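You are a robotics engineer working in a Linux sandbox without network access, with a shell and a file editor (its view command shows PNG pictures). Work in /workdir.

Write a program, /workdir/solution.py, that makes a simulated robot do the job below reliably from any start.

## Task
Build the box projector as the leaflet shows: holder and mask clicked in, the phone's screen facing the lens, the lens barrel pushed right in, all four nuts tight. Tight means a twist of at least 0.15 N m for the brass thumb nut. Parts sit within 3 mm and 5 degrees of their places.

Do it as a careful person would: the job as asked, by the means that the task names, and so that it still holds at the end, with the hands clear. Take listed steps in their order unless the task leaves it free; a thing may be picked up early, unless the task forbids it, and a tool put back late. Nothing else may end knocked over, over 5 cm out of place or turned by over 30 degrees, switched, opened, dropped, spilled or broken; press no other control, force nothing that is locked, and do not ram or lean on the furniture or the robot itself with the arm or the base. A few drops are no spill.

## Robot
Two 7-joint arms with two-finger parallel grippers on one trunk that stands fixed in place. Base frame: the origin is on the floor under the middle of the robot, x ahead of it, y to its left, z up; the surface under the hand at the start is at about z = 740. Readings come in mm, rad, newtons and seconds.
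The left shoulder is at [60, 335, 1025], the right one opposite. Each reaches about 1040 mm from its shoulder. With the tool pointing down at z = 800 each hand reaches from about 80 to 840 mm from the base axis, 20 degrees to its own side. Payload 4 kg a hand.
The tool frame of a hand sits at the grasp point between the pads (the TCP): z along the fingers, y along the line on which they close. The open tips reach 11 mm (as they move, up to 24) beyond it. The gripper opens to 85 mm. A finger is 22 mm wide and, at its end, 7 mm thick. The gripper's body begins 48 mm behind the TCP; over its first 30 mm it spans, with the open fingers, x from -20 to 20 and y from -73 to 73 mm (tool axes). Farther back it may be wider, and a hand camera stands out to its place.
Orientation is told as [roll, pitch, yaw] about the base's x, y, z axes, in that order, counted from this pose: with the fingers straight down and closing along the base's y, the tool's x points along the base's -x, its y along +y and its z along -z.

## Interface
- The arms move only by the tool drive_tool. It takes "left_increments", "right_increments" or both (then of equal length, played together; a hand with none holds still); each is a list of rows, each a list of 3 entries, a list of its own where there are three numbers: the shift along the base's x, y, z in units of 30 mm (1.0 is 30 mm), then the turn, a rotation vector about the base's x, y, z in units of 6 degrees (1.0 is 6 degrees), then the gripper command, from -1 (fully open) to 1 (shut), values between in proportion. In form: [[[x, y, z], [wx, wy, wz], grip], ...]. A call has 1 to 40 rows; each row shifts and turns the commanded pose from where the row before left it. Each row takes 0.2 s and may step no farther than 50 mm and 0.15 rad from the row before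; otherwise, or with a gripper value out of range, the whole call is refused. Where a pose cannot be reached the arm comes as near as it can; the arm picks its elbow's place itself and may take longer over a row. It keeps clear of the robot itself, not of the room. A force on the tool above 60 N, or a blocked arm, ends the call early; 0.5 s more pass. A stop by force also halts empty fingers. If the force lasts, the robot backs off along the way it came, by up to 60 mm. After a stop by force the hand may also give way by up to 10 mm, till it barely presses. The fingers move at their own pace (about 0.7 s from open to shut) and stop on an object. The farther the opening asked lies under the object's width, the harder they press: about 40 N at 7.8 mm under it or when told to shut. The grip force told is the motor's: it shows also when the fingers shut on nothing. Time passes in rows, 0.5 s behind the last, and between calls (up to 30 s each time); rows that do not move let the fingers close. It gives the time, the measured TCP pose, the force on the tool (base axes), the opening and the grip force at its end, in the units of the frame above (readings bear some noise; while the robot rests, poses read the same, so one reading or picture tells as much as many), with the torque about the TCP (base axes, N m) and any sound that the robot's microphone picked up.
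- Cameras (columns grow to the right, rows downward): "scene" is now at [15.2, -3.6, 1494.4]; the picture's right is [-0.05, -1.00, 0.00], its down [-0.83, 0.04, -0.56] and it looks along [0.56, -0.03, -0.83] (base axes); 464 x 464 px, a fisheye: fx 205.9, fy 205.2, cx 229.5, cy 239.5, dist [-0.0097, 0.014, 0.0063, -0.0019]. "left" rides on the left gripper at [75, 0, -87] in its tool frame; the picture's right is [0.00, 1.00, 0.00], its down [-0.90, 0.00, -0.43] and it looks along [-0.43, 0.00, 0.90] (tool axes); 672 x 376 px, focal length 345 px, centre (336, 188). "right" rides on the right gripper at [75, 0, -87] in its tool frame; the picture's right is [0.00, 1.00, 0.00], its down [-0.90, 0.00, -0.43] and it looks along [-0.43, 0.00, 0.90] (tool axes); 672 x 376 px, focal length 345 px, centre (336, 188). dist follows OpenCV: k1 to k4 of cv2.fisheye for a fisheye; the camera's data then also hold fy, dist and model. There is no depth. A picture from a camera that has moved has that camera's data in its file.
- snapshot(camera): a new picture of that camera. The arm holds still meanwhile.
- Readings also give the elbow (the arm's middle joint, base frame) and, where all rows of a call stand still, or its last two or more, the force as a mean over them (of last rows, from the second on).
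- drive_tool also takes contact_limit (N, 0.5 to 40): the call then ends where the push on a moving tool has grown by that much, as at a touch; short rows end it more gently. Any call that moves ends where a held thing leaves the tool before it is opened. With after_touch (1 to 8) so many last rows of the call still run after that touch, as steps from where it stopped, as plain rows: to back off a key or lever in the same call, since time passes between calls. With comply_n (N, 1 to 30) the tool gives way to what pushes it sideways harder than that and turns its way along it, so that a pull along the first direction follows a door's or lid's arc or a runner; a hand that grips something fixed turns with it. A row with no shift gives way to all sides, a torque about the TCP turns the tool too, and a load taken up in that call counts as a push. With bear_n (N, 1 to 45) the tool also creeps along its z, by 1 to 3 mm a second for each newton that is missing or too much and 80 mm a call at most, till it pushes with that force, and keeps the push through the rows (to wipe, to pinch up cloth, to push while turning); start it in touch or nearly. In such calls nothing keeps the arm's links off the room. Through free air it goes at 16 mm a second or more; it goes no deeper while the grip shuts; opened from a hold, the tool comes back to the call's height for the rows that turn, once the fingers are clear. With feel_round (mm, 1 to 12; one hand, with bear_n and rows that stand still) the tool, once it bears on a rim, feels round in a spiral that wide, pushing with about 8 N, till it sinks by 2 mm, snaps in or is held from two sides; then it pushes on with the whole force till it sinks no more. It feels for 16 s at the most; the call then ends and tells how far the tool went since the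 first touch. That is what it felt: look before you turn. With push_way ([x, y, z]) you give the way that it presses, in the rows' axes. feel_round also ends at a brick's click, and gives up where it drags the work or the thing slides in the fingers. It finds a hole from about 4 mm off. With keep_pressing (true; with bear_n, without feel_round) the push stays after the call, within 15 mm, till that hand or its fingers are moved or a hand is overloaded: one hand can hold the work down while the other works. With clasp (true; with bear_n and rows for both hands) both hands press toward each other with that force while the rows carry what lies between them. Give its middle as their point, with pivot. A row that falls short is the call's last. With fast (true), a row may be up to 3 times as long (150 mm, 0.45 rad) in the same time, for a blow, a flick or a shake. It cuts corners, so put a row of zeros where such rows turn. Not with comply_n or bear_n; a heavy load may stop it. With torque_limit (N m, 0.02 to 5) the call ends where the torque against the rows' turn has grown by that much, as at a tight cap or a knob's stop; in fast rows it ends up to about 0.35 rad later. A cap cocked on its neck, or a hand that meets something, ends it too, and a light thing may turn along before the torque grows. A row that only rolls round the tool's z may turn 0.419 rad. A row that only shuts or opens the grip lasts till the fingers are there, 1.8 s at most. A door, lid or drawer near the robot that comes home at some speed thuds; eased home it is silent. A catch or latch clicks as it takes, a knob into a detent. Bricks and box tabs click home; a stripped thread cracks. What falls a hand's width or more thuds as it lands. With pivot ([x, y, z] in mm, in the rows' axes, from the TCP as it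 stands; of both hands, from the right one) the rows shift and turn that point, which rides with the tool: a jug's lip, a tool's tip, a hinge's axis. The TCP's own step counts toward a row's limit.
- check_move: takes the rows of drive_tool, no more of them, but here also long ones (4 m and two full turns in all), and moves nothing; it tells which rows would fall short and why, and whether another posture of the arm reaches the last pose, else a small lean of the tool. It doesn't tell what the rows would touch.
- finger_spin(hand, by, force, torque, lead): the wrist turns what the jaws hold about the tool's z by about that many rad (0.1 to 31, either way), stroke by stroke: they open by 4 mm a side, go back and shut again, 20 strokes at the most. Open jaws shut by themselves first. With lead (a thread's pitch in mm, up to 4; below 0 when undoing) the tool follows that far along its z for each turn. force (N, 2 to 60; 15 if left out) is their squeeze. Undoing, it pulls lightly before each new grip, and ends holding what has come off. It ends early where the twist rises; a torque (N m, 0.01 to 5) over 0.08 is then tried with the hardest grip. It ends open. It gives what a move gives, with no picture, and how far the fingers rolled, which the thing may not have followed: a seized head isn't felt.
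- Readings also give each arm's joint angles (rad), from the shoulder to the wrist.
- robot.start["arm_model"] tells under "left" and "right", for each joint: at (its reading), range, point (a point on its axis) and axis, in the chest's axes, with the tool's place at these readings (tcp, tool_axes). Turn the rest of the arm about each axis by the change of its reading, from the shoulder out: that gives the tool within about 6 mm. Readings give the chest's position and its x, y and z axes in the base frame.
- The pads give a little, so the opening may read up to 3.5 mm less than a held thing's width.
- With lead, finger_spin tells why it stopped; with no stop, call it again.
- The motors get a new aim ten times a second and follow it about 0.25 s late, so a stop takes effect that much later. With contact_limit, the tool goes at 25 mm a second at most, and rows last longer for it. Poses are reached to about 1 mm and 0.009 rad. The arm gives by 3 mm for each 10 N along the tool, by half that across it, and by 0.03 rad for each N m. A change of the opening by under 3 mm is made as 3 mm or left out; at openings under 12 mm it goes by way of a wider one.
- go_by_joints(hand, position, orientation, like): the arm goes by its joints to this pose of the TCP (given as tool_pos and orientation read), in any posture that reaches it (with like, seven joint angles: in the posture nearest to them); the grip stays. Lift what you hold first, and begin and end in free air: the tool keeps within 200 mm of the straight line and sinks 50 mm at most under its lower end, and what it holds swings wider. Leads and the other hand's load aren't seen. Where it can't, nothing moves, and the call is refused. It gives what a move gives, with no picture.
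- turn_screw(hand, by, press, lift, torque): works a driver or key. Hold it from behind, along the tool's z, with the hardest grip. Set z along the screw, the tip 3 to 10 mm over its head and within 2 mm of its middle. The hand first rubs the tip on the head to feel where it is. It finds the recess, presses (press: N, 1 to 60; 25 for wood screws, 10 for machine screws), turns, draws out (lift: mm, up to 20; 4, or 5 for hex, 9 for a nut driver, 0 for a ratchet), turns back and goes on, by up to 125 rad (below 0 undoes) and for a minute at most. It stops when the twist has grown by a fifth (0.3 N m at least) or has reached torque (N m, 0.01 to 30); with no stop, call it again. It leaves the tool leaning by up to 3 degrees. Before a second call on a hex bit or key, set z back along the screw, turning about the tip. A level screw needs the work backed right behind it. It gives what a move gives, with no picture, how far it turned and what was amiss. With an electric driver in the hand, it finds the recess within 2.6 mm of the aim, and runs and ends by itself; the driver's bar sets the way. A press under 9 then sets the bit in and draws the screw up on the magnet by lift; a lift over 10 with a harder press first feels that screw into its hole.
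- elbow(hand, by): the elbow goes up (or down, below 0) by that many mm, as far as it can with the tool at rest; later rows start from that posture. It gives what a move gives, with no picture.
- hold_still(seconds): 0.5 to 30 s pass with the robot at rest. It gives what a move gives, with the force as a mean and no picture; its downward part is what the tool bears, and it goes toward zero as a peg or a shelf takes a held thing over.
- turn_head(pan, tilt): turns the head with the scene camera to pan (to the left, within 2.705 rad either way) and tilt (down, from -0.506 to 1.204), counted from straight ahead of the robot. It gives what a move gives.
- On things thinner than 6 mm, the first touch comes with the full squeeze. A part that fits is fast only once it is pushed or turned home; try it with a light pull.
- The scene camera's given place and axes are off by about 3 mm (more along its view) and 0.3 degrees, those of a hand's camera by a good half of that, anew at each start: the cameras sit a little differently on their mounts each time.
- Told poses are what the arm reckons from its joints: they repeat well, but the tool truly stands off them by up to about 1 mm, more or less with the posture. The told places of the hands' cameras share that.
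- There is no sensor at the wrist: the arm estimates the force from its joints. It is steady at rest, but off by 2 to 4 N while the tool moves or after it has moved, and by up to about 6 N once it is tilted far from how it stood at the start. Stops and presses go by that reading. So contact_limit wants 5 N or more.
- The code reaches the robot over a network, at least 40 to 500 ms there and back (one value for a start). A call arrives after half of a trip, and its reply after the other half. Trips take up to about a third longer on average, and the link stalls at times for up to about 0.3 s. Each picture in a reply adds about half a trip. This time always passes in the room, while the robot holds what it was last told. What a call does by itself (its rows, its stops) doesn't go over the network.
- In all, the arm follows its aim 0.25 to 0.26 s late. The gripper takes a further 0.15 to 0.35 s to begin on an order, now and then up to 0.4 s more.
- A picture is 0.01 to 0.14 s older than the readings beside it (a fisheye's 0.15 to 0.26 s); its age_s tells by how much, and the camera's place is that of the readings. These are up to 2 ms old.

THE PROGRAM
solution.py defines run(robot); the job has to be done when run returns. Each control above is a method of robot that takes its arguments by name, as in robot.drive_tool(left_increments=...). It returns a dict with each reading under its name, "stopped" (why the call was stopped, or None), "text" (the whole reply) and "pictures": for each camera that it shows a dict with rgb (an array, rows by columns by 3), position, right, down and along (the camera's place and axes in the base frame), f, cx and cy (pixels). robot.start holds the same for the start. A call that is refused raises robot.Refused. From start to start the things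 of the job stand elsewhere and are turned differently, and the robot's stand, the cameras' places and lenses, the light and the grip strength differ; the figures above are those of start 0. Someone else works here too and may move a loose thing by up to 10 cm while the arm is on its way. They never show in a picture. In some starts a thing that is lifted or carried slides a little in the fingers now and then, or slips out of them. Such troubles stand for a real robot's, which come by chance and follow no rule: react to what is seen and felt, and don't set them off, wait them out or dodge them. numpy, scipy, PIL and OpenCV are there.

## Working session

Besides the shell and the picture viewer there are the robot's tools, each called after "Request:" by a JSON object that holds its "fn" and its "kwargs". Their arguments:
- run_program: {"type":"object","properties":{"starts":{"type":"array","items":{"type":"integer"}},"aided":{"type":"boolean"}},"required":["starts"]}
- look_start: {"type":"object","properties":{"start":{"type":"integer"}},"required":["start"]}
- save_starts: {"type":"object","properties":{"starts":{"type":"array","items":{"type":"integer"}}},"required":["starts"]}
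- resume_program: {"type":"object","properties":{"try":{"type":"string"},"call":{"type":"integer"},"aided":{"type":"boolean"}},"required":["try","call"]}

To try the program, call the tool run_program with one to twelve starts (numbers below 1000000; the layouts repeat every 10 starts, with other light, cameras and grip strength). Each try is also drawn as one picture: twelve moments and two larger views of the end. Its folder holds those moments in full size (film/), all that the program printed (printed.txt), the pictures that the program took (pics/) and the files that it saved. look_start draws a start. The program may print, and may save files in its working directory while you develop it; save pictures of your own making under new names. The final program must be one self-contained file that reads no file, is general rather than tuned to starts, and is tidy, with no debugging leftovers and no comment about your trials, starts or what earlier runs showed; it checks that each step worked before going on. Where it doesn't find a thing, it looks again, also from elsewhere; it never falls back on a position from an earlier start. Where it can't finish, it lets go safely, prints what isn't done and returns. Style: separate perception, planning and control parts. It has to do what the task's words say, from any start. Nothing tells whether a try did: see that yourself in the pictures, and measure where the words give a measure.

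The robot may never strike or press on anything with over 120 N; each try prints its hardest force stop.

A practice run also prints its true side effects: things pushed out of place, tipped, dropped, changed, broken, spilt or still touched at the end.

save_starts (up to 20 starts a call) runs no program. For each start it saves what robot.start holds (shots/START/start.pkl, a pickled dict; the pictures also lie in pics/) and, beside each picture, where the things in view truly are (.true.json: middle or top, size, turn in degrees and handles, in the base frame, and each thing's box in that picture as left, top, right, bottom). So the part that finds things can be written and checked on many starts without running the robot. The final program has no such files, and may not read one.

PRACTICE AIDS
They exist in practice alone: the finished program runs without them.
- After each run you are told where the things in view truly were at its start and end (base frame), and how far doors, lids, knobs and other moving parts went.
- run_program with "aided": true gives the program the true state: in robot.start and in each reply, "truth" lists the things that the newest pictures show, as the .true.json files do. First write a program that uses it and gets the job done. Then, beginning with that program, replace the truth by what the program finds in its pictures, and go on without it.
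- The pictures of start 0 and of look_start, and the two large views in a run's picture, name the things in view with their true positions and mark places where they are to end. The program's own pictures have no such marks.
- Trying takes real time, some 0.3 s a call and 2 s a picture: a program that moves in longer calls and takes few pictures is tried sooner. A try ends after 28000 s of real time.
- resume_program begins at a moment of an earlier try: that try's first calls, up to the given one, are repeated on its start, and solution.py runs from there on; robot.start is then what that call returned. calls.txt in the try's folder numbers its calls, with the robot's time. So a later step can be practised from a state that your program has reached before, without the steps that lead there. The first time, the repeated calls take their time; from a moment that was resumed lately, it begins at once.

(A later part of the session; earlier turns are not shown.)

```bash
cd /workdir/dev; cat s4_planning.py s5_control.py
```

```text
# ======================================================================================
# Planning (in the frame of the base plate)
# ======================================================================================

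SAFE_HEIGHT = 114.0
LEAST_GAP = 1.2


class Kinematics:
    """An arm's joints. frame: the pose of the base plate as this arm reckons it; partner: the other hand, waiting."""

    EASY = np.array([-0.4, 0.55, -1.0, 1.45, 0.45, 1.45, 0.0])
    ELBOWS = (-1.0, -0.6, -1.4, -0.2, 0.3)
    WRIST = 309.6
    LONGEST = 733.0

    def __init__(self, model, chest, tool):
        self.frame = np.eye(4)
        self.partner = []
        self.zero, self.limits, self.tool = np.array(model["at"]), np.array(model["range"]), tool
        self.points = apply(chest, model["point"])
        self.axes = unit(np.array(model["axis"]) @ chest[:3, :3].T)
        self.twists = np.zeros((7, 4, 4))
        self.twists[:, :3, :3] = np.cross(np.eye(3), self.axes[:, None])
        self.twists[:, :3, 3] = np.cross(self.points, self.axes)

    @property
    def shoulder(self):
        return apply(inverse(self.frame), self.points[1])

    def links(self, angles):
        change = (angles - self.zero)[..., None, None]
        turns = np.eye(4) + np.sin(change) * self.twists + (1 - np.cos(change)) * (self.twists @ self.twists)
        return np.stack(list(itertools.accumulate(turns.swapaxes(0, 1), np.matmul, initial=np.tile(inverse(self.frame), (len(angles), 1, 1)))), 1)

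    def forward(self, angles):
        return self.links(np.atleast_2d(angles))[:, -1] @ self.tool

    def solve(self, poses, seeds):
        """Joint angles for the poses, with the third joint as in the seeds; NaN where there are none."""
        angles = seeds.copy()
        marks = np.array([[0, 0, 0, 1], [0, 0, -self.WRIST, 1]]).T
        wanted, free = (poses @ marks)[:, :3].swapaxes(1, 2), [0, 1, 3, 4, 5]
        for _ in range(30):
            links = self.links(angles)
            now = (links[:, -1] @ self.tool @ marks)[:, :3].swapaxes(1, 2)
            error = (wanted - now).reshape(-1, 6, 1)
            if np.abs(error).max() < 0.05:
                break
            axes = (links[:, :7, :3, :3] @ self.axes[..., None])[:, free][..., 0]
            points = ((links[:, :7, :3, :3] @ self.points[..., None])[..., 0] + links[:, :7, :3, 3])[:, free]
            slopes = np.cross(axes[:, :, None], now[:, None] - points[:, :, None]).reshape(-1, 5, 6)
            step = np.linalg.solve(slopes @ slopes.swapaxes(1, 2) + 60 * np.eye(5), slopes @ error)[..., 0]
            angles[:, free] += step / np.maximum(np.abs(step).max(1, keepdims=True) / 0.4, 1)
            angles[:, 3] = np.maximum(angles[:, 3], 0.05)
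        rest = (self.forward(angles).swapaxes(1, 2) @ poses)[:, :2, 0]
        angles[:, 6] += np.arctan2(rest[:, 1], rest[:, 0]) * np.sign(self.axes[6] @ self.tool[:3, 2])
        angles = (angles + np.pi) % (2 * np.pi) - np.pi
        angles[np.abs(error).max((1, 2)) > 0.5] = np.nan
        return angles

    def strain(self, angles):
        """How awkward each posture is; infinite at a joint's end."""
        room = np.minimum(angles - self.limits[:, 0], self.limits[:, 1] - angles)
        strain = (np.maximum(0.4 - room, 0) ** 2).sum(-1) / 0.15 ** 2 + 0.15 * ((angles - self.EASY) ** 2).sum(-1)
        return np.where(room.min(-1) > 0.08, strain, np.inf)

    def posture(self, poses):
        """The strain and the joint angles of the easiest way to pass through all the poses without a flip."""
        seeds = np.tile(self.EASY, (len(self.ELBOWS), len(poses), 1))
        seeds[..., 2] = np.array(self.ELBOWS)[:, None]
        angles = self.solve(np.tile(poses, (len(seeds), 1, 1)), seeds.reshape(-1, 7)).reshape(seeds.shape)
        strain = np.where(np.ptp(angles, axis=1).max(1) < 1.6, self.strain(angles).max(1), np.inf)
        return strain.min(), angles[strain.argmin()]

    def span(self, poses):
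        """From the shoulder to the wrist."""
        return np.linalg.norm(poses[..., :3, 3] - self.WRIST * poses[..., :3, 2] - self.shoulder, axis=-1)

    def rough_cost(self, poses, tilt_limit):
        """A quick judgement of tool poses: upright, camera on top and well within reach is best."""
        tilt = np.degrees(np.arccos(np.clip(-poses[..., 2, 2], -1, 1)))
        span = self.span(poses)
        cost = (tilt / 25) ** 2 + 2 * np.maximum(-poses[..., 2, 0], 0) + (np.maximum(span - 660, 0) / 35) ** 2
        return np.where((tilt <= tilt_limit) & (span < self.LONGEST) & (span > 290), cost, np.inf)


@dataclass(eq=False)
class Grasp:
    """hold: the tool's pose in the part's frame."""
    hold: np.ndarray
    width: float
    cost: float


@functools.cache
def grasps_of(kind):
    grasps = []
    for grip in kind.grips:
        closing = np.eye(3)[grip.axis]
        first = -Z if grip.axis != 2 else X
        for sign, angle, bite in itertools.product((1, -1), np.arange(0, 360, 7.5), grip.bites):
            fingers = turn(closing, angle) @ first
            axes = np.column_stack([np.cross(sign * closing, fingers), sign * closing, fingers])
            hold = pose_of(grip.point + fingers * (bite - tip_reach(grip.width)), axes)
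            if hand_solid(round(grip.width) + 4).gap(Solid(kind.shape.boxes, np.eye(4)), hold[None]) > 1.5:
                grasps.append(Grasp(hold, grip.width, grip.cost + 0.3 * (max(grip.bites) - bite)))
    return grasps


@functools.cache
def hand_solid(opening):
    return Solid(hand_boxes(opening), np.eye(4))


def crowding(solids, poses, obstacles, least=LEAST_GAP):
    """The cost of carrying solids through tool poses close to the obstacles; infinite if they would touch."""
    cost = 0.0
    for obstacle in obstacles:
        gap = min(solid.gap(obstacle, poses, 9.0) for solid in solids)
        if gap < least:
            return np.inf
        cost += ((9.0 - gap) / 4) ** 2
    return cost


def way_out(arm, tool, steps, hand, load, obstacles):
    """The cost and poses of a way to free air. It begins with one of the steps, on which the load may rub."""
    inward = unit((arm.shoulder - tool[:3, 3]) * (1, 1, 0))
    for rank, step in enumerate(steps):
        clear = shifted(tool, step)
        cost = rank + crowding([hand], along([tool, clear]), obstacles) if arm.span(clear) < arm.LONGEST else np.inf
        rise = max(SAFE_HEIGHT - min(solid.corners(clear)[:, 2].min() for solid in (hand, *load)), 0)
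        for back in (0, 20, 50, 100) if cost < np.inf else ():
            top = shifted(clear, rise * Z + back * inward)
            if arm.span(top) < max(arm.span(clear), arm.LONGEST - 15):
                more = crowding([hand, *load], along([clear, top], 12), obstacles)
                if more < np.inf:
                    return cost + 0.3 * more + back / 50, [tool, clear, top]
    return np.inf, []


def empty_way(arm, tool, opening, obstacles):
    fingers = tool[:3, 2]
    return way_out(arm, tool, (-70 * fingers, 45 * Z - 25 * fingers, 70 * Z, -35 * fingers), hand_solid(opening), [], obstacles)


@dataclass
class Station:
    """Where a hand takes or leaves a part, with its ways from there to free air, empty and laden."""
    cost: float
    pose: np.ndarray = None
    opening: float = 0.0
    empty: list = None
    laden: list = None


def station(arm, kind, grasp, pose, step, margins, obstacles):
    tool, obstacles = pose @ grasp.hold, [*obstacles, *arm.partner]
    shut = hand_solid(round(grasp.width))
    if crowding([shut], tool[None], obstacles) == np.inf:
        return Station(np.inf)
    best = Station(np.inf)
    for margin in margins:
        opening = min(round(grasp.width + margin), FULL_OPENING)
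        cost, way = empty_way(arm, tool, opening, [*obstacles, Solid(kind.shape.boxes, pose)])
        if cost < best.cost:
            best = Station(cost, pose, opening, way)
    if best.cost < np.inf:
        cost, best.laden = way_out(arm, tool, [step], shut, [Solid(kind.shape.boxes, inverse(grasp.hold))], obstacles)
        best.cost += cost
    if best.cost < np.inf:
        best.cost += arm.posture(np.array(best.empty + best.laden[1:]))[0]
    return best


@dataclass
class Carry:
    """One pick and place."""
    cost: float
    arm: Kinematics
    grasp: Grasp
    pick: Station
    place: Station
    seat: Seat


class Stations:
    """The poses in which a part could be taken or left, judged for each grasp only when asked for."""

    def __init__(self, arm, kind, poses, extra, step, tilt, margins, obstacles):
        self.judge = lambda g, k: station(arm, kind, grasps_of(kind)[g], poses[k], step, margins, obstacles)
        holds = np.array([grasp.hold for grasp in grasps_of(kind)])
        self.rough = arm.rough_cost(poses[None] @ holds[:, None], tilt) + extra

    def best(self, g, limit, tries=8):
        best = Station(np.inf)
        for k in np.argsort(self.rough[g])[:tries]:
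            if self.rough[g, k] >= min(best.cost, limit):
                break
            found = self.judge(g, k)
            found.cost += self.rough[g, k]
            best = min(best, found, key=lambda s: s.cost)
        return best


def alike(kind, pose):
    return np.array([pose @ pose_of(axes=symmetry) for symmetry in kind.symmetries])


def pick_stations(arm, kind, pose, obstacles):
    """At a cost, the closing jaws may lean a part toward the arm, which brings it within reach."""
    across = np.cross(Z, arm.shoulder - pose[:3, 3]) @ pose[:3, :3]
    hinge = pose[:3, np.abs(across).argmax()] * np.sign(across[np.abs(across).argmax()])
    if kind.racked(pose):
        foot = np.r_[pose[:2, 3], apply(pose, kind.shape.corners)[:, 2].min()]
        leaned = {0: pose, 3: turned(pose, turn(hinge, 2), foot)}
    else:
        leaned = {0: pose, 6: turned(pose, turn(hinge, 5)), 14: turned(pose, turn(hinge, 10))}
    poses = np.vstack([alike(kind, pose) for pose in leaned.values()])
    return Stations(arm, kind, poses, np.repeat(list(leaned), len(kind.symmetries)), 24 * Z, 75, (24, 16, 10), obstacles)


def place_stations(arm, seat, obstacles):
    poses = alike(seat.kind, seat.pose)
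    return Stations(arm, seat.kind, poses, 0.0, (seat.depth + 14) * seat.way, seat.tilt, (16, 10), obstacles)


def best_carry(arms, pose, seat, obstacles, limit=60.0, good=1.5):
    """The cheapest way for one of the arms to bring a part from its pose to the seat, or None."""
    kind = seat.kind
    grasps = grasps_of(kind)
    own = np.array([grasp.cost for grasp in grasps])
    options = []
    for arm in arms:
        picks, places = pick_stations(arm, kind, pose, obstacles), place_stations(arm, seat, obstacles)
        bounds = own + picks.rough.min(1) + places.rough.min(1)
        options += [(bounds[g], g, arm, picks, places) for g in np.nonzero(bounds < limit)[0]]
    best, left = None, 12
    for bound, g, arm, picks, places in sorted(options, key=lambda option: option[0]):
        if bound + good * (best is not None) >= limit or left == 0:
            break
        left -= best is not None
        pick = picks.best(g, limit - own[g] - places.rough[g].min())
        place = places.best(g, limit - own[g] - pick.cost)
        if own[g] + pick.cost + place.cost < limit:
            limit = own[g] + pick.cost + place.cost
            best = Carry(limit, arm, grasps[g], pick, place, seat)
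    return best


def resting_seats(kind, rest, obstacles):
    """Free spots on the table in front of the base plate, where both arms reach."""
    lowest = (corners_of(kind.shape.boxes) @ rest.T)[:, 2].min()
    radius = np.linalg.norm(corners_of(kind.shape.boxes) @ rest.T * (1, 1, 0), axis=1).max()
    room = Solid([box(2 * radius + 70, 2 * radius + 70, (TABLE_TOP + 4, 100))], np.eye(4))
    spots = [(x, -145 - radius - back, 0) for back in (0, 60) for x in (0, -90, 90, -180, 180)]
    spots = [spot for spot in spots if all(room.gap(o, pose_of(spot)[None]) > 0 for o in obstacles)]
    return [Seat(kind, pose_of((*spot[:2], TABLE_TOP - lowest), turn(Z, yaw) @ rest)) for spot in spots[:2] for yaw in (0, 90, 45, 135)]


def plan_carry(arms, pose, seat, obstacles, rests=None):
    """The first of the carries that lead to the seat: straight there, or by way of a new grasp on the table."""
    carry = best_carry(arms, pose, seat, obstacles)
    rests = seat.kind.rests if rests is None else rests
    for rank, rest in enumerate(rests) if carry is None else ():
        for stop in resting_seats(seat.kind, rest, obstacles):
            first = best_carry(arms, pose, stop, obstacles)
            if first is not None and plan_carry(arms, stop.pose, seat, obstacles, rests[:rank]) is not None:
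                return first
    return carry


def joint_route(arm, start, end, solids, obstacles):
    """Postures to go through, from start to end, such that the solids on the tool keep clear."""
    def raised(angles, height):
        return arm.solve(shifted(arm.forward(angles)[0], height * Z)[None], angles[None])[0]

    def passable(a, b):
        poses = arm.forward(np.linspace(a, b, 5 + int(np.abs(b - a).max() / 0.05)))
        places = poses[:, :3, 3]
        bow = np.linalg.norm(places - np.linspace(places[0], places[-1], len(places)), axis=1).max()
        return (bow < 160 and places[:, 2].min() > places[[0, -1], 2].min() - 35
                and crowding(solids, poses, obstacles, 8.9) < np.inf)

    middle = (start + end) / 2
    routes = itertools.chain([[]], ([raised(middle, h)] for h in (0, 50, 100, 160)),
                             ([raised(start + share * (end - start), h) for share in shares]
                              for shares in ((0.25, 0.75), (0, 0.5, 1)) for h in (50, 100, 160)))
    for stops in routes:
        stops = [start, *stops, end]
        if np.isfinite(stops).all() and all(passable(a, b) for a, b in zip(stops, stops[1:])):
            return stops[1:]
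    raise Trouble("no free way for the arm")


def viewpoint(target, distance, heading, tilt):
    """The tool pose from which the camera looks at the target; it stands out from the hand toward the heading."""
    axes = tool_axes(heading + 180, tilt)
    return pose_of(target - axes @ (CAMERA_AT + distance * CAMERA_ALONG), axes)


def heading_of(direction):
    return math.degrees(math.atan2(direction[1], direction[0]))


# ======================================================================================
# Control
# ======================================================================================

class Link:
    """The robot's calls and its latest readings."""

    def __init__(self, robot):
        self.robot = robot
        self.readings = robot.start
        self.clicks = 0

    def call(self, name, **arguments):
        try:
            reply = getattr(self.robot, name)(**arguments)
        except self.robot.Refused as refusal:
            raise Trouble(f"{name} was refused: {refusal}") from None
        if "left_tool_pos" in reply:
            self.readings = reply
        self.clicks += any("heard" in line and ("snap" in line or "click" in line) for line in reply["text"].splitlines())
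        log_call(name, arguments, reply)  #DEV
        return reply


class Arm:
    """One arm, moved in the frame of the base plate."""

    def __init__(self, link, side):
        self.link, self.side = link, side
        start = link.readings
        chest = pose_of(start["chest position"], np.transpose(start["chest axes"]))
        self.joints = Kinematics(start["arm_model"][side], chest, self.told)
        self.joints.side = side  #DEV
        self.mount = pose_of(CAMERA_AT, self.told[:3, :3].T @ camera_axes(start["pictures"][side]))
        self.told_mount = self.mount  #DEV
        self.wood = USUAL_WOOD
        self.at_rest = True
        self.take_stock()

    def take_stock(self):
        """Further moves count from where the hand and its fingers are."""
        self.aim = self.told
        self.grip = 1.0 if self.read("grasp_force") > 5 else 1 - 2 * min(self.opening / FULL_OPENING, 1)

    def read(self, name):
        return self.link.readings[f"{self.side}_{name}"]

    @property
    def told(self):
        return pose_of(self.read("tool_pos"), Rotation.from_euler("xyz", self.read("orientation")).as_matrix() @ TOOL_DOWN)

    @property
    def tool(self):
        return inverse(self.joints.frame) @ self.told

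    @property
    def angles(self):
        return np.array(self.read("joint angles"))

    @property
    def opening(self):
        return self.read("opening")

    @property
    def hand(self):
        return hand_solid(round(self.opening))

    def holds(self, width):
        return max(width - 4.5, width / 2) < self.opening < width + 3

    def look(self):
        if not self.at_rest:
            self.wait()
        picture = self.link.call("snapshot", camera=self.side)["pictures"][self.side]
        view = View(picture, self.tool, self.mount, self.opening, self.wood)
        log_view(self, view)  #DEV
        return view

    def drive(self, poses, step=25.0, angle=5.0, rest=0, **options):
        """Goes through the poses on straight lines, then rests for some rows. False if it was stopped."""
        aims = list(along([self.aim, *(self.joints.frame @ pose for pose in poses)], step, angle))
        aims += aims[-1:] * rest
        changes = [difference(b, a) for a, b in zip(aims, aims[1:])]
        rows = [[(change[:3] / 30).tolist(), (change[3:] / 6).tolist(), float(self.grip)] for change in changes]
        self.at_rest = False
        for first in range(0, len(rows), 40):
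            reply = self.link.call("drive_tool", **{f"{self.side}_increments": rows[first:first + 40]}, **options)
            if reply["stopped"] or "out of reach" in reply["text"]:
                self.aim = self.told
                return False
        self.aim = aims[-1]
        return True

    def move(self, *poses, step=25.0, rest=0):
        if not self.drive(poses, step, rest=rest) and apart(self.tool, poses[-1])[0] > 4:
            raise Trouble("the arm did not get there")

    def feel(self, pose, limit=8.0, step=5.0):
        """Goes to the pose unless it meets something on the way. True if it got there."""
        return self.drive([pose], step, contact_limit=limit)

    def jaws(self, opening):
        self.grip = 1 - 2 * opening / FULL_OPENING
        self.drive([], rest=1)

    def spin(self, torque):
        """Screws on with the fingers. Returns how far they rolled, and whether the torque was reached."""
        self.at_rest = False
        reply = self.link.call("finger_spin", hand=self.side, by=31, force=15, torque=torque, lead=1.0)
        self.aim, self.grip = self.told, 1 - 2 * self.opening / FULL_OPENING
        rolled = re.search(r"fingers rolled: (-?[\d.]+)", reply["text"])
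        return float(rolled[1]) if rolled else 0.0, "torque asked for" in str(reply["stopped"])

    def wait(self, seconds=0.9):
        self.link.call("hold_still", seconds=seconds)
        self.at_rest = True

    def go_by_joints(self, angles, pose=None, halvings=2):
        """Where the robot refuses the move, it is made in halves, and at last by rows along the same path."""
        pose = self.joints.forward(angles)[0] if pose is None else pose
        told = self.joints.frame @ pose
        orientation = Rotation.from_matrix(told[:3, :3] @ TOOL_DOWN).as_euler("xyz")
        self.at_rest = False
        try:
            reply = self.link.call("go_by_joints", hand=self.side, position=told[:3, 3].tolist(),
                                   orientation=orientation.tolist(), like=angles.tolist())
        except Trouble as trouble:
            note("REFUSED", trouble, self.angles, angles)  #DEV
            if halvings == 0:
                return self.move(*self.joints.forward(np.linspace(self.angles, angles, 8))[1:-1], pose)
            self.go_by_joints((self.angles + angles) / 2, None, halvings - 1)
            return self.go_by_joints(angles, pose, halvings - 1)
        self.aim = told
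        if reply["stopped"] or apart(self.told, told)[0] > 4:
            self.aim = self.told
            raise Trouble(f"the arm was stopped on its way: {reply['stopped']}")

    def travel(self, poses, solids, obstacles):
        """Goes through free air to the first of the poses, in a posture that suits them all."""
        strain, angles = self.joints.posture(np.array(poses))
        if strain == np.inf:
            raise Trouble("out of reach")
        *stops, last = joint_route(self.joints, self.angles, angles[0], solids, obstacles)
        for stop in stops:
            self.go_by_joints(stop)
        self.go_by_joints(last, poses[0])
```

```bash
cd /workdir/dev; cat s6_job.py
```

```text
@dataclass(eq=False)
class Part:
    kind: Kind
    pose: np.ndarray
    seated: bool = False

    @property
    def solid(self):
        return Solid(self.kind.shape.boxes, self.pose)


class Workplace:
    """The two arms, what they know of the table, and how they look it over."""

    BASE_HEIGHT = 761.0
    TABLE = box((-620, 620), (-380, 215), 0)

    def __init__(self, robot):
        self.link = Link(robot)
        self.arms = self.left, self.right = [Arm(self.link, side) for side in ("left", "right")]
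        self.base = Solid(BASE.boxes, np.eye(4))
        self.fixtures = [self.base, *fixtures()]
        self.parts = []
        for arm in self.arms:
            arm.joints.partner = [Solid(hand_boxes(FULL_OPENING), self.waiting_pose(self.other(arm)))]

    def other(self, arm):
        return self.right if arm is self.left else self.left

    def waiting_pose(self, arm):
        """Off to the arm's own side, with the camera on the box."""
        return viewpoint(60 * Z, 390, heading_of((-330 if arm is self.left else 330, -110)), -38)

    def solids(self, without=None):
        return [*self.fixtures, *(part.solid for part in self.parts if part is not without)]

    def travel(self, arm, poses, load=(), without=None):
        """Through free air, high enough to pass over things that are not known yet."""
        other = self.other(arm)
        unknown = Solid([box(3000, 3000, (TABLE_TOP, 75))], np.eye(4))
        arm.travel(poses, [arm.hand, *load], [*self.solids(without), unknown, Solid(other.hand.boxes, other.tool)])

    def rise(self, arm):
        """Takes an empty hand out to free air."""
        if arm.hand.corners(arm.tool)[:, 2].min() < SAFE_HEIGHT - 5:
            way = empty_way(arm.joints, arm.tool, round(arm.opening), self.solids())[1]
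            if not way:
                clear = shifted(arm.tool, -30 * arm.tool[:3, 2])
                way = [arm.tool, clear, shifted(clear, max(SAFE_HEIGHT - arm.hand.corners(clear)[:, 2].min(), 0) * Z)]
            arm.drive(way[1:], 12)

    def park(self, arm):
        if apart(arm.tool, self.waiting_pose(arm))[0] > 10:
            self.rise(arm)
            arm.jaws(FULL_OPENING)
            self.travel(arm, [self.waiting_pose(arm)])

    def tour(self, arm, poses):
        """Views from those of the poses that the arm can get to."""
        self.park(self.other(arm))
        self.rise(arm)
        if arm.opening < FULL_OPENING - 3:
            arm.jaws(FULL_OPENING)
        views = []
        for pose in poses:
            try:
                self.travel(arm, [pose])
            except Trouble as trouble:
                note("view skipped", pose[:3, 3], trouble)  #DEV
                continue
            views.append(arm.look())
        return views

    def base_sightings(self):
        for arm in self.arms:
            yield arm.look()
        for arm, x, y in ((self.left, 560, 100), (self.left, 420, 250), (self.right, 560, -150), (self.right, 420, -300)):
            arm.travel([viewpoint((x, y, self.BASE_HEIGHT), 430, 180, 0)], [], [])
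            yield arm.look()

    def get_bearings(self):
        """Finds the base plate, and measures each arm and its camera against it. Returns the views taken."""
        sightings = (find_base(view, self.BASE_HEIGHT) for view in self.base_sightings())
        base = next((pose for pose in sightings if pose is not None), None)
        if base is None:
            raise Trouble("the base plate is not found")
        for arm in self.arms:
            arm.joints.frame = pose_of(base[:3, 3], turn(Z, heading_of(base[:3, 0])))
        taken = []
        for arm, flank in ((self.left, 0), (self.right, 180)):
            stations = ((300, 270, 0), (280, flank, 25), (290, 90, 45), (260, 90, 15), (300, 270, 15))
            views = self.tour(arm, [viewpoint(np.zeros(3), *station) for station in stations])
            arm.mount, plate = calibrate(views)
            note("calibrated", arm.side, difference(arm.mount, arm.told_mount), difference(plate, np.eye(4)))  #DEV
            arm.joints.frame = arm.joints.frame @ plate
            for view in views:
                view.mount, view.tool = arm.mount, inverse(plate) @ view.tool
            arm.wood = wood_colour(views)
            for view in views:
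                view.wood = arm.wood
            taken += views
        return taken

    def anchor(self, arm, view, screens):
        """Takes the arm's small errors in this posture, and any shift of the base plate, out of its frame."""
        screens = [solid for solid in screens if solid is not self.base]
        fit = refine(BASE, np.eye(4), [view], (1.5, 1.5, 0.7, 0.05, 0.05, 0.2), screens, spans=(5, 3, 2, 2))
        note("  anchor", arm.side, difference(fit.pose, np.eye(4)), "q %.2f" % fit.quality, fit.count)  #DEV
        if fit.quality > 0.5 and fit.count > 20:
            view.tool = inverse(fit.pose) @ view.tool
            arm.joints.frame = arm.joints.frame @ fit.pose

    def look_at_box(self, arm, part, hold=None):
        """Views of a part at the box from the working hand and from the waiting one, and what may hide it."""
        other = self.other(arm)
        views = [arm.look(), other.look()]
        if hold is not None:
            part.pose = arm.tool @ inverse(hold)
        screens = self.solids(part)
        self.anchor(arm, views[0], [*screens, part.solid])
        self.anchor(other, views[1], [*screens, part.solid, Solid(arm.hand.boxes, arm.tool)])
        views[1].blocked.append(Solid(arm.hand.boxes, arm.tool))
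        return views, screens

    def missing(self, kind):
        return kind.count - sum(part.kind is kind for part in self.parts)

    def rounds(self, near):
        """Ever wider rounds of views, each with the area to be searched."""
        def overhead(arm, places):
            return self.tour(arm, [viewpoint((x, y, 0), 350, 90, 25) for x, y in places])

        if near is not None:
            x, y = np.clip(near[:2], (-400, -200), (400, 60))
            arm = self.left if x < 0 else self.right
            views = overhead(arm, [(x - 90, y - 70), (x + 90, y - 70), (x + 90, y + 30), (x - 90, y + 30)])
            views += self.tour(arm, [viewpoint((x, y, 0), 320, 270, 0)])
            yield views, box(around(x, 480), (y - 240, min(y + 240, self.TABLE[1, 1])), 0)
        views = overhead(self.right, [(150, 100), (350, 100), (350, -100), (150, -130)])
        views += overhead(self.left, [(-120, 90), (-260, 60), (-400, 90), (-420, -130), (-270, -170), (-120, -130)])
        yield views, self.TABLE
        views = overhead(self.left, [(0, -40), (0, -240), (-250, -260), (-500, -220), (-520, 0), (-330, -30)])
        views += overhead(self.right, [(250, -250), (480, -220), (500, 20), (250, 0)])
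        yield views, self.TABLE

    def take_inventory(self, views, area):
        """Drops loose parts that are no longer where they were, and looks for the missing ones."""
        for part in [part for part in self.parts if not part.seated]:
            fit = find_again(part.kind, part.pose, views, self.solids(part))
            if fit.count > 150 and fit.quality < 0.3:
                note("gone", part.kind.name, part.pose[:3, 3], fit.quality, fit.count)  #DEV
                self.parts.remove(part)
        for kind in KINDS:
            for rack in kind.racks if self.missing(kind) else ():
                others = [Solid(k.shape.boxes, pose) for k in KINDS for pose in k.racks if pose is not rack and self.missing(k)]
                fits = [settle(kind, pose, views, self.solids() + others) for pose in (rack, turned(rack, turn(Z, 180)))]
                fit = max(fits, key=lambda fit: fit.quality + 0.1 * (fit is fits[0]))
                note("rack", kind.name, [round(f.quality, 2) for f in fits], fit.count, difference(fit.pose, rack))  #DEV
                if fit.quality > 0.35 and all(apart(part.pose, rack)[0] > 10 for part in self.parts) and self.missing(kind):
                    self.parts.append(Part(kind, fit.pose))
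        for kind in KINDS:
            self.parts += [Part(kind, pose) for pose in detect(kind, self.missing(kind), views, self.solids(), area)]

    def survey(self, near=None, views=()):
        """Looks for the missing parts, first near a place if one is given."""
        views = list(views)
        for more, area in self.rounds(near):
            views += more
            self.take_inventory(views, area)
            if not any(map(self.missing, KINDS)):
                return
        raise Trouble("not found: " + ", ".join(kind.name for kind in KINDS if self.missing(kind)))


class Handling:
    """One part in one hand, from the grasp to the release."""

    TRIALS = np.array([(0, 0), (0, 0), (1.3, 0), (-1.3, 0), (0, 1.3), (0, -1.3), (1.5, 1.5), (-1.5, -1.5), (1.5, -1.5), (-1.5, 1.5)])

    def __init__(self, workplace, part, carry):
        self.workplace, self.part, self.kind = workplace, part, part.kind
        self.arm = next(arm for arm in workplace.arms if arm.joints is carry.arm)
        self.grasp, self.pick, self.place, self.seat = carry.grasp, carry.pick, carry.place, carry.seat
        self.hold = carry.grasp.hold
        self.held = False

    @property
    def pose(self):
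        return self.arm.tool @ inverse(self.hold)

    @property
    def height(self):
        """How far the part is from home, along the way in."""
        return (self.pose - self.place.pose)[:3, 3] @ self.seat.way

    def tool_at(self, height, offset=(0, 0)):
        way = self.seat.way
        return shifted(self.place.pose, height * way + offset[0] * np.cross(Y, way) + offset[1] * Y) @ self.hold

    def check_grip(self):
        if not self.arm.holds(self.grasp.width):
            raise Trouble(f"the {self.kind.name} is not in the fingers")

    def take(self):
        """Looks at the part twice on the way down, grasps it and lifts it into free air."""
        workplace, arm, part, pick = self.workplace, self.arm, self.part, self.pick
        workplace.park(workplace.other(arm))
        workplace.rise(arm)
        arm.jaws(pick.opening)
        workplace.travel(arm, pick.empty[::-1] + pick.laden[1:])
        tool, clear, _ = pick.empty
        planned, correction, views = part.pose, np.eye(4), []
        for share in (1.0, 0.4):
            if not arm.drive([correction @ shifted(tool, share * (clear - tool)[:3, 3])], 12, contact_limit=10):
                raise Trouble(f"the hand met something over the {self.kind.name}")
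            views.append(arm.look())
            fit = find_again(self.kind, part.pose, views, workplace.solids(part))
            note("approach", self.kind.name, difference(fit.pose, planned), "q %.2f" % fit.quality, fit.count, truth_error(self.kind, fit.pose, arm))  #DEV
            if fit.quality < 0.4 and (fit.count > 40 or share < 1):
                workplace.parts.remove(part)
                raise Trouble(f"the {self.kind.name} is no longer in its place")
            part.pose, correction = fit.pose, fit.pose @ inverse(planned)
            if apart(fit.pose, planned)[0] > 6 or apart(fit.pose, planned)[1] > 6:
                raise Trouble(f"the {self.kind.name} lies otherwise than it seemed")
        arm.aim = arm.told
        if not arm.feel(correction @ tool):
            raise Trouble(f"the hand met something at the {self.kind.name}")
        arm.jaws(0)
        self.held = True
        self.check_grip()
        self.hold = inverse(correction @ pick.pose) @ arm.tool
        if not arm.drive([correction @ pick.laden[1]], 8, contact_limit=20):
            raise Trouble(f"the {self.kind.name} does not come free")
        arm.drive([correction @ pick.laden[2]])
        self.check_grip()

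    def bring(self):
        """Carries the part to the free air over its seat."""
        load = [Solid(self.kind.shape.boxes, inverse(self.hold))]
        self.workplace.travel(self.arm, self.place.laden[::-1] + self.place.empty[1:], load, self.part)
        self.check_grip()

    def sight(self):
        """Measures how the part sits in the hand."""
        self.check_grip()
        self.hold = between_pads(self.hold, self.grasp.hold)
        views, screens = self.workplace.look_at_box(self.arm, self.part, self.hold)
        fit = find_in_hand(self.kind, self.pose, self.arm.tool, views, screens)
        note("sight", self.kind.name, "slid", difference(fit.pose, self.pose), "off", difference(fit.pose, self.place.pose), "q %.2f" % fit.quality, fit.count, truth_error(self.kind, fit.pose, self.arm))  #DEV
        if fit.quality < 0.35:
            raise Trouble(f"the {self.kind.name} is not seen in the hand")
        self.part.pose, self.hold = fit.pose, inverse(fit.pose) @ self.arm.tool

    def in_line(self):
        change = difference(self.pose, self.place.pose)
        return np.linalg.norm(np.cross(change[:3], self.seat.way)) < 3.2 and np.linalg.norm(change[3:]) < 3

    def line_up(self, offset):
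        """Brings the part just over the mouth of its seat."""
        for _ in range(4):
            self.sight()
            shift, angle = apart(self.arm.tool, self.tool_at(self.seat.depth + 5, offset))
            self.arm.aim = self.arm.told
            if shift < 3 and angle < 1:
                break
            self.arm.feel(self.tool_at(self.seat.depth + 5, offset), 10)
        self.arm.move(self.tool_at(self.seat.depth + 2, offset), step=5)

    def slide(self, height, offset, limit, step):
        self.arm.feel(self.tool_at(height, offset), limit, step)
        note("  slide to", height, "at", difference(self.pose, self.place.pose), "F", self.arm.read("contact_force"))  #DEV
        self.check_grip()
        return self.height < height + 2.2

    def enter(self, offset):
        """Slides the part in for as long as it should go freely."""
        seat = self.seat
        if seat.depth - seat.snap - seat.thread < 5:
            return True
        if not self.slide(seat.depth - 5, offset, 10, 1.5):
            return False
        if seat.depth < 20:
            return True
        self.sight()
        return self.in_line() and self.height < seat.depth - 2 and self.slide(7, offset, 10, 5)

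    def push_home(self, offset):
        """Pushes with the seat's force, and again beside and harder while the part stands proud."""
        seat, link = self.seat, self.workplace.link
        clicks = link.clicks
        for trial, beside in enumerate(self.TRIALS[1:6]):
            force = seat.force * (1.3 if trial else 1.0)
            self.slide(seat.thread - 3 - 0.6 * force, offset + 0.6 * beside, force, 1.5)
            if link.clicks > clicks and self.height < 2.5:
                return True
            self.sight()
            if not self.in_line() or self.height > seat.depth - 1 + seat.thread:
                break
            if self.height < seat.thread + 1.6 and (trial > 0 or not seat.snap or link.clicks > clicks):
                return True
            self.arm.feel(self.tool_at(self.height + 2), 10)
        return False

    def insert(self):
        for offset in self.TRIALS:
            self.line_up(offset)
            if self.enter(offset) and self.push_home(offset):
                return
            note("RETRY")  #DEV
            if not self.arm.feel(shifted(self.arm.tool, max(self.seat.depth + 7 - self.height, 4) * self.seat.way), 15):
                raise Trouble(f"the {self.kind.name} is stuck")
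        raise Trouble(f"the {self.kind.name} does not go in")

    def set_down(self):
        self.arm.feel(self.tool_at(10), 10)
        self.arm.feel(self.tool_at(-8), 6, 1.5)
        if self.height > 4:
            raise Trouble(f"the {self.kind.name} met something on its way down")

    def tighten(self):
        """Spins a nut down until it twice withstands the torque, the second time without turning."""
        arm, was_tight = self.arm, False
        self.held = False
        for _ in range(8):
            rolled, tight = arm.spin(0.3)
            views, screens = self.workplace.look_at_box(arm, self.part)
            fit = locate(self.kind.shape, self.part.pose, views[:1], (2, 2, 3, 1, 1, 0.1), screens, reach=4)
            change = difference(fit.pose, self.place.pose)
            note("spun", rolled, tight, change, "q %.2f" % fit.quality, "tool", arm.tool[:3, 3], truth_error(self.kind, fit.pose, arm))  #DEV
            if fit.quality < 0.35 or np.linalg.norm(change[:2]) > 3.5:
                raise Trouble("the nut is off its rod")
            self.part.pose = shifted(self.place.pose, np.clip(change[2], 0, self.seat.thread) * Z)
            if tight and was_tight and rolled < 1.5:
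                return
            was_tight = tight
            upright = tool_axes(heading_of(-arm.tool[:3, 0]), 0)
            arm.aim = arm.told
            arm.move(pose_of((self.part.pose @ self.grasp.hold)[:3, 3], upright), step=5)
        raise Trouble("the nut does not get tight")

    def release(self):
        """Opens, and draws the hand back to where it can see the part."""
        arm = self.arm
        if self.held:
            self.part.pose = self.pose
            arm.jaws(self.place.opening)
            self.held = False
        tool, clear, _ = self.place.empty
        arm.move(shifted(arm.tool, (clear - tool)[:3, 3]), step=12)

    def is_home(self):
        views, screens = self.workplace.look_at_box(self.arm, self.part)
        fit = locate(self.kind.shape, self.place.pose, views, (1.5, 1.5, 1.5, 1.5, 1.5, 1.5), screens, reach=4)
        shift, angle = apart(fit.pose, self.place.pose)
        note("HOME", self.kind.name, difference(fit.pose, self.place.pose), "q %.2f" % fit.quality, fit.count, truth_error(self.kind, self.place.pose, self.arm))  #DEV
        self.part.pose = fit.pose
        return fit.quality > 0.3 and shift < 3 and angle < 4.5

    def put_back(self):
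        """After a trouble: returns a part that is still in the hand to where it was taken from."""
        arm = self.arm
        load = Solid(self.kind.shape.boxes, inverse(self.hold))
        if apart(self.pose, self.pick.pose)[0] > 10:
            if self.seat.way @ Z < 0.5 and self.height < self.seat.depth + 10:
                arm.feel(shifted(arm.tool, (self.seat.depth + 14 - self.height) * self.seat.way), 15)
            arm.feel(shifted(arm.tool, max(SAFE_HEIGHT - load.corners(arm.tool)[:, 2].min(), 0) * Z), 20)
            self.place, self.seat = self.pick, Seat(self.kind, self.pick.pose)
            self.bring()
            self.set_down()
        self.place = self.pick
        self.release()


class Builder:
    """Goes through the leaflet, and deals with what goes wrong."""

    ATTEMPTS = 9
    ATTEMPTS = 3  #DEV

    def __init__(self, robot):
        self.workplace = Workplace(robot)
        self.left_to_do = leaflet_steps()

    def choose(self, seat):
        """A loose part for the seat, and the first carry on its way there."""
        workplace = self.workplace
        arms = [arm.joints for arm in workplace.arms]
        loose = [part for part in workplace.parts if part.kind is seat.kind and not part.seated]
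        options = [(part, best_carry(arms, part.pose, seat, workplace.solids(part))) for part in loose]
        options = [option for option in options if option[1] is not None]
        if options:
            return min(options, key=lambda option: option[1].cost)
        for part in loose:
            carry = plan_carry(arms, part.pose, seat, workplace.solids(part))
            if carry is not None:
                return part, carry
        for part in loose:
            workplace.parts.remove(part)
        raise Trouble(f"no way to bring a {seat.kind.name} to its place")

    def carry_out(self, handling, seat):
        part = handling.part
        handling.take()
        handling.bring()
        if handling.seat is not seat:
            handling.set_down()
            handling.release()
            return False
        if seat.way @ Z < 0.5:
            handling.arm.feel(handling.place.laden[1], 10)
        handling.insert()
        if seat.thread:
            handling.tighten()
        handling.release()
        part.seated = handling.is_home()
        return part.seated

    def recover(self, handling):
        """Frees the hand safely. Returns the place near which the part is to be looked for."""
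        arm, part, parts = handling.arm, handling.part, self.workplace.parts
        arm.wait()
        arm.aim = arm.told
        if handling.held and arm.holds(handling.grasp.width):
            handling.put_back()
        elif handling.held:
            parts.remove(part)
            part.pose = handling.pose
            arm.jaws(max(handling.pick.opening, arm.opening + 8))
        self.workplace.rise(arm)
        return part.pose[:3, 3]

    def fill(self, seat):
        near = None
        for _ in range(self.ATTEMPTS):
            handling = None
            try:
                if self.workplace.missing(seat.kind):
                    self.workplace.survey(near)
                handling = Handling(self.workplace, *self.choose(seat))
                note("CARRY", seat.kind.name, handling.arm.side, handling.part.pose[:3, 3], "->", handling.seat.pose[:3, 3])  #DEV
                if self.carry_out(handling, seat):
                    return
            except Trouble as trouble:
                note("TROUBLE", trouble)  #DEV
                print(f"Trying again: {trouble}.")
                near = self.recover(handling) if handling else None
        raise Trouble(f"the {seat.kind.name} could not be fitted")

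    def build(self):
        self.workplace.survey(views=self.workplace.get_bearings())
        while self.left_to_do:
            self.fill(self.left_to_do[0])
            self.left_to_do.pop(0)

    def clear_hands(self):
        for arm in self.workplace.arms:
            try:
                self.workplace.park(arm)
            except Trouble as trouble:
                print(f"The {arm.side} hand stays where it is: {trouble}.")


def run(robot):
    builder = Builder(robot)
    try:
        builder.build()
        print("The projector is built.")
    except Trouble as trouble:
        print(f"Stopped: {trouble}. Not done: {', '.join(seat.kind.name for seat in builder.left_to_do)}.")
    builder.clear_hands()
    note("END real", time.time() - DEV["t0"])  #DEV
```

```bash
cd /workdir/dev; cat build.py devlog.py mock.py common.py ed.py lg; ls; ls ../runs; nproc
```

```text
import sys,re
final='final' in sys.argv
job=[a for a in sys.argv[1:] if a.endswith('.py')] or ['s6_job.py']
src=open('/workdir/dev/s1_geometry.py').read()
if not final: src+=open('/workdir/dev/devlog.py').read()
for f in ['s2_kit.py','s3_perception.py','s4_planning.py','s5_control.py']+job: src+=open('/workdir/dev/'+f).read()
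if final: src=''.join(l for l in src.splitlines(True) if '#DEV' not in l)
compile(src,'solution.py','exec')
open('/workdir/solution.py','w').write(src)
print(len(src.splitlines()),'lines')


import pickle, time
np.set_printoptions(precision=2, suppress=True, linewidth=220)
LOG = open("log.txt", "w")
DEV = {"n": 0, "calls": 0, "truth": None, "t0": time.time(), "clock": 0}
def note(*a):
    print("[%d %.0f]" % (DEV["calls"], DEV["clock"]), *a, file=LOG, flush=True)
def log_call(name, arguments, reply):
    DEV["calls"] += 1
    DEV["clock"] = reply.get("clock", DEV["clock"])
    if reply.get("truth"): DEV["truth"] = reply["truth"]
    extra = [l for l in reply["text"].split("\n") if not l.startswith(("left_", "right_", "chest", "head", "clock", "left joints", "right joints"))]
    side = arguments.get("hand") or arguments.get("camera") or ("left" if "left_increments" in arguments else "right")
    if name not in ("snapshot", "hold_still"):
        opts = {k: v for k, v in arguments.items() if k not in ("left_increments", "right_increments", "hand", "position", "orientation", "like", "push_way")}
        if name == "go_by_joints": opts = "dq %.2f" % np.abs(np.array(arguments["like"]) - reply[side + "_joint angles"]).max()
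        note("  .", name[:5], side[0], opts or "", reply[side + "_tool_pos"], "F", reply[side + "_contact_force"], "T", reply[side + "_ft_torque"], "o", reply[side + "_opening"], "q", np.array(reply[side + "_joint angles"]), [e[:60] if "changed by as much" in e else e[:300] for e in extra] or "")
def log_view(arm, view):
    view.name = "v%03d" % DEV["n"]; DEV["n"] += 1
    pickle.dump(dict(rgb=view.rgb, f=view.focal, cx=view.centre[0] + .5, cy=view.centre[1] + .5, tool=view.tool, mount=view.mount, opening=view.opening,
                     wood=view.wood, side=arm.side, frame=arm.joints.frame, truth=DEV["truth"]), open(view.name + ".pkl", "wb"))
    note("  . look", arm.side[0], view.name)
def truth_of(word, near=None, frame=None):
    ts = [t for t in DEV["truth"] or [] if word in t["name"]]
    if not ts: return None
    f = (lambda c: np.array(c)) if frame is None else (lambda c: apply(inverse(frame), c))
    if near is not None: ts.sort(key=lambda t: np.linalg.norm(f(t["centre"]) - near))
    return f(ts[0]["centre"]), ts[0]["yaw"], ts[0]["tilt"]
WORDS = {"holder": "holder", "phone": "phone", "mask": "mask", "post": "post", "blue panel": "blue", "plain red panel": "plain", "lens panel": "lens panel", "lens barrel": "barrel", "lid": "lid", "nut": "nut"}
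def truth_error(kind, pose, arm):
    ts = [t for t in DEV["truth"] or [] if WORDS[kind.name] in t["name"] and (kind.name != "phone" or "holder" not in t["name"])]
    if not ts: return ""
    base = [t for t in DEV["truth"] if t["name"] == "projector base"]
    if base: DEV["base"] = pose_of((*base[0]["centre"][:2], 761), turn(Z, -90))
    cs = [apply(inverse(DEV.get("base", arm.joints.frame)), t["centre"]) - pose[:3, 3] for t in ts]
    k = int(np.argmin(np.linalg.norm(cs, axis=1)))
    return "TRUE-fit %s yaw %s tilt %s" % (cs[k].round(1), ts[k]["yaw"], ts[k]["tilt"])
"""kinematic dry run: catches python errors and reach problems"""
import sys,pickle,os,copy,numpy as np
os.makedirs('/tmp/mock',exist_ok=True); os.chdir('/tmp/mock')
G={'__name__':'sol'}; import types; m=types.ModuleType('sol'); sys.modules['sol']=m; G=m.__dict__
exec(compile(open('/workdir/solution.py').read(),'solution.py','exec'),G)
from scipy.spatial.transform import Rotation
class Robot:
    class Refused(Exception): pass
    def __init__(s,n):
        s.start=pickle.load(open(f'/workdir/shots/{n}/start.pkl','rb')); s.r=dict(s.start); s.r['text']=''
        s.T={k:m.pose_of(s.r[k+'_tool_pos'],Rotation.from_euler('xyz',s.r[k+'_orientation']).as_matrix()@m.TOOL_DOWN) for k in ('left','right')}
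        s.mt={k:m.inverse(s.T[k])@m.pose_of(s.start['pictures'][k]['position'],m.camera_axes(s.start['pictures'][k])) for k in s.T}
        s.k={k:m.Kinematics(s.start['arm_model'][k],m.pose_of(s.r['chest position'],np.transpose(s.r['chest axes'])),s.T[k].copy()) for k in s.T}
    def out(s,dt):
        s.r=dict(s.r); s.r['clock']+=dt
        for k,T in s.T.items():
            s.r[k+'_tool_pos']=T[:3,3].round(1).tolist(); s.r[k+'_orientation']=Rotation.from_matrix(T[:3,:3]@m.TOOL_DOWN).as_euler('xyz').tolist()
        return s.r
    def drive_tool(s,**a):
        for k in s.T:
            rows=a.get(k+'_increments') or []
            for d,w,g in rows:
                assert np.linalg.norm(d)*30<=50 and np.linalg.norm(w)*6<=8.6 and -1<=g<=1
                s.T[k]=m.nudged(s.T[k],np.r_[np.array(d)*30,np.array(w)*6]); s.r[k+'_opening']=(1-g)*42.5
            if rows:
                n=len(rows); q=s.k[k].solve(s.T[k][None],np.array([s.r[k+'_joint angles']]))[0]
                if np.isnan(q).any(): print('UNREACHABLE ROW',k,s.T[k][:3,3])
                else: s.r[k+'_joint angles']=q.tolist()
        return s.out(n*.2+.5)
    def go_by_joints(s,hand,position,orientation,like):
        s.r=dict(s.r,stopped=None,text='')
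        s.T[hand]=m.pose_of(position,Rotation.from_euler('xyz',orientation).as_matrix()@m.TOOL_DOWN); s.r[hand+'_joint angles']=like; return s.out(4)
    def hold_still(s,seconds): return s.out(seconds)
    def finger_spin(s,**a): return s.out(5)
    def snapshot(s,camera):
        p=dict(s.start['pictures'][camera]); C=s.T[camera]@s.mt[camera]; p.update(position=C[:3,3],right=C[:3,0],down=C[:3,1],along=C[:3,2],rgb=p['rgb']*0)
        return dict(text='',stopped=None,pictures={camera:p})
N=int(sys.argv[1]) if len(sys.argv)>1 else 0
BASES={0:(560,55),1:(610,155),2:(560,-45),3:(610,105),4:(560,55),5:(610,155),6:(610,5),7:(610,55),8:(610,155),9:(560,5)}
FOUND=pickle.load(open('/workdir/dev/found%d.pkl'%N,'rb'))
m.calibrate=lambda vs:(vs[0].mount,np.eye(4))
m.find_base=lambda v,h:m.pose_of((*BASES[N],761),m.turn(m.Z,-90))
m.refine=lambda shape,pose,*a,**k:m.Fit(pose,.9,200,None)
m.locate=m.refine
m.colour_share=lambda *a:1
m.wood_colour=lambda v:m.USUAL_WOOD
m.detect=lambda kind,wanted,*a:[p for k,p in FOUND if k==kind.name][:wanted]
m.log_view=lambda *a:None
CUR={}
oi=m.Handling.__init__
def ni(s,*a): oi(s,*a); CUR['h']=s
m.Handling.__init__=ni
od=Robot.drive_tool
def nd(s,**a):
    r=od(s,**a); h=CUR.get('h'); r['stopped']=None; r['text']=''
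    if h and h.arm.side+'_increments' in a:
        k=h.arm.side
        if a[k+'_increments'][-1][2]==1:
            r[k+'_opening']=h.grasp.width
            if h.held and 'contact_limit' in a:
                T=m.inverse(h.arm.joints.frame)@s.T[k]@m.inverse(h.hold); d=(T-h.place.pose)[:3,3]; z=d@h.seat.way-h.seat.thread
                if z<0 and np.linalg.norm(d)<30:
                    s.T[k]=m.shifted(s.T[k],-z*h.arm.joints.frame[:3,:3]@h.seat.way); r=s.out(0); r['stopped']='contact'; r['text']='heard: snap' if h.seat.snap else ''
    return r
Robot.drive_tool=nd
def fs(s,**a):
    r=s.out(50); r['stopped']='the twist at the wrist rose to the torque asked for'; r['fingers rolled']=.3; r[a['hand']+'_opening']=37; return r
Robot.finger_spin=fs
m.run(Robot(N)); print('dry run ok',m.DEV['calls'],'calls',round(m.DEV['clock']),'s')
import pickle,os
note=lambda *a:None
for _f in ['s1_geometry.py','s2_kit.py','s3_perception.py','s4_planning.py','s5_control.py','s6_job.py']:
    if os.path.exists('/workdir/dev/'+_f): exec(compile(open('/workdir/dev/'+_f).read(),_f,'exec'))
from v import load,sheet,rect,bgr
np.set_printoptions(precision=2,suppress=True,linewidth=200)
BASES={0:(560,55),1:(610,155),2:(560,-45),3:(610,105),4:(560,55),5:(610,155),6:(610,5),7:(610,55),8:(610,155),9:(560,5)}
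def trueB(s): return pose_of((*BASES[s%10],761),turn(Z,-90))
def camera_pose(p): return pose_of(p['position'],camera_axes(p))
def on_tool(s,side):
    d=pickle.load(open(f'/workdir/shots/{s}/start.pkl','rb'))
    tool=pose_of(d[side+'_tool_pos'],Rotation.from_euler('xyz',d[side+'_orientation']).as_matrix()@TOOL_DOWN)
    return inverse(tool)@camera_pose(d['pictures'][side])
ME=pickle.load(open('/workdir/dev/me.pkl','rb'))
def vw(s,n,run='007_start%d',side=None):
    p=load(run%s if '%' in run else run,n); side=side or p.get('side','left')
    ot=on_tool(s,side); v=View(p,inverse(trueB(s))@camera_pose(p)@inverse(ot),ot@ME[s,side[0].upper()],p.get('opening',85)); v.truth=p.get('truth'); return v
def draw(shape,pose,view,screens=(),s=2,im=None,col=(0,255,0)):
    if im is None: im=cv2.resize(view.rgb[...,::-1],None,fx=s,fy=s,interpolation=cv2.INTER_CUBIC)
    e,px,n=visible_edges(shape,pose,view,screens)
    for u in px: cv2.circle(im,(int(round((u[0]+.5)*s-.5)),int(round((u[1]+.5)*s-.5))),0 if s<2 else 1,col,-1)
    return im
def zoom(shape,pose,view,w=440,h=330,screens=()):
    e,px,n=visible_edges(shape,pose,view,screens)
    lo,hi=px.min(0)-8,px.max(0)+8; s=min(w/(hi-lo)[0],h/(hi-lo)[1],6); c=(lo+hi)/2
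    M=np.array([[s,0,w/2-s*c[0]],[0,s,h/2-s*c[1]]]); im=cv2.warpAffine(view.rgb[...,::-1].copy(),M,(w,h),flags=cv2.INTER_CUBIC)
    for u in px@M[:,:2].T+M[:,2]: cv2.circle(im,(int(round(u[0])),int(round(u[1]))),1,(0,255,0),-1)
    return im
def kin(s,side):
    d=pickle.load(open(f'/workdir/shots/{s}/start.pkl','rb'))
    tool=pose_of(d[side+'_tool_pos'],Rotation.from_euler('xyz',d[side+'_orientation']).as_matrix()@TOOL_DOWN)
    k=Kinematics(d['arm_model'][side],pose_of(d['chest position'],np.array(d['chest axes']).T),tool); k.side=side; k.frame=trueB(s); return k
def true_parts(s):
    """approximate poses in B from the saved truth"""
    tr={}
    for n in ['Ls0','Ls1','Ls2','Ls3','Lc0']:
        for t in load('007_start%d'%s,n)['truth']: tr[(t['name'],tuple(t['centre']))]=t
    out=[]; iB=inverse(trueB(s))
    for (n,c),t in tr.items():
        k=POST if 'post' in n else NUT if 'nut' in n else LID if 'lid' in n else HOLDER if 'holder' in n else None
        if k is None: continue
        R=turn(Z,t['yaw'])
        if k is POST and t['tilt']==90: R=R@turn(X,90)
        if k is HOLDER and t['tilt']==90: R=R@turn(Y,90)
        out.append((k,iB@pose_of(c,R)))
    if s==0: out.append((NUT,iB@pose_of((690,233,756))))
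    if s==8: out.append((NUT,iB@pose_of((708,323,756))))
    for k in (PHONE,MASK,BLUE,RED,LENS,BARREL): out+=[(k,r) for r in k.racks]
    return out
def describe(t):
    z=t[:3,2]; return 'tilt %3.0f camup %4.1f camdir %4.0f'%(np.degrees(np.arccos(-z[2].clip(-1,1))),t[2,0],np.degrees(np.arctan2(t[1,0],t[0,0])))
def lv(run,n):
    p=load(run,'v%03d'%n); v=View(p,p['tool'],p['mount'],p['opening'],p.get('wood',USUAL_WOOD)); v.truth=p['truth']; v.frame=p['frame']; v.side=p['side']; return v
def sub(f,a,b,n=1):
    s=open('/workdir/dev/'+f).read(); assert a in s,(f,a); open('/workdir/dev/'+f,'w').write(s.replace(a,b,n))
def cut(f,start,end,new):
    s=open('/workdir/dev/'+f).read(); a=s.index(start); b=s.index(end,a) if end else len(s); open('/workdir/dev/'+f,'w').write(s[:a]+new+s[b:])
#!/bin/bash
# lg run start [from] [to]: short log
f=$(ls -d /workdir/runs/$1*_start$2)/log.txt
awk -v a=${3:-0} -v b=${4:-999999} '{n=substr($1,2)+0; if(n>=a&&n<=b)print}' $f | sed 's/\[ */[/g; s/  */ /g; s/ \]/]/g'
build.py
common.py
devlog.py
e1.py
e2.py
e3.py
e4.py
e5.py
ed.py
found0.pkl
found1.pkl
found2.pkl
found3.pkl
found4.pkl
found5.pkl
found6.pkl
found7.pkl
found8.pkl
found9.pkl
lg
lib0.py
lib1.py
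me.pkl
mock.py
old
s1_geometry.py
s2_kit.py
s3_perception.py
s4_planning.py
s5_control.py
s6_job.py
t2.py
t3.py
t_ba.py
t_base.py
t_col.py
t_d.py
t_det.py
t_det2.py
t_np.py
t_plan.py
t_v.py
t_x.py
t_x2.py
v.py
x1.py
x2.py
x3.py
x_common.py
x_state.py
002_start1
003_start0
004_start0
005_start0
006_start0
007_start0
007_start1
007_start2
007_start3
007_start4
007_start5
007_start6
007_start7
007_start8
007_start9
009_start0
010_start0
011_start0
012_start0
013_start0
014_start101
014_start102
014_start104
014_start105
014_start108
015_start103
015_start104
2
```

```bash
cd /workdir/runs; for d in 014_start10* 015_*; do echo $d $(stat -c %y $d/v000.pkl | cut -c12-19) $(ls -t $d/v*.pkl | head -1 | xargs stat -c %y | cut -c12-19) $(tail -1 $d/log.txt | cut -c1-100); done; ls 015_start103 | grep -v pkl
```

```text
014_start101 05:57:36 06:32:11 [250 764] END real 2088.864270925522
014_start102 05:57:39 06:35:06 [881 1434] END real 2277.844403743744
014_start104 05:58:09 06:23:38 [394 747] END real 1558.925431728363
014_start105 05:57:40 06:32:47 [927 1229] END real 2118.750633955002
014_start108 05:57:39 06:19:56 [253 546] END real 1358.6071174144745
015_start103 07:01:07 07:46:50 [839 2171] END real 2769.32802939415
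015_start104 07:01:06 07:15:32 [271 631] END real 879.7356293201447
calls.txt
film
film.png
log.txt
pics
printed.txt
solution.py
```

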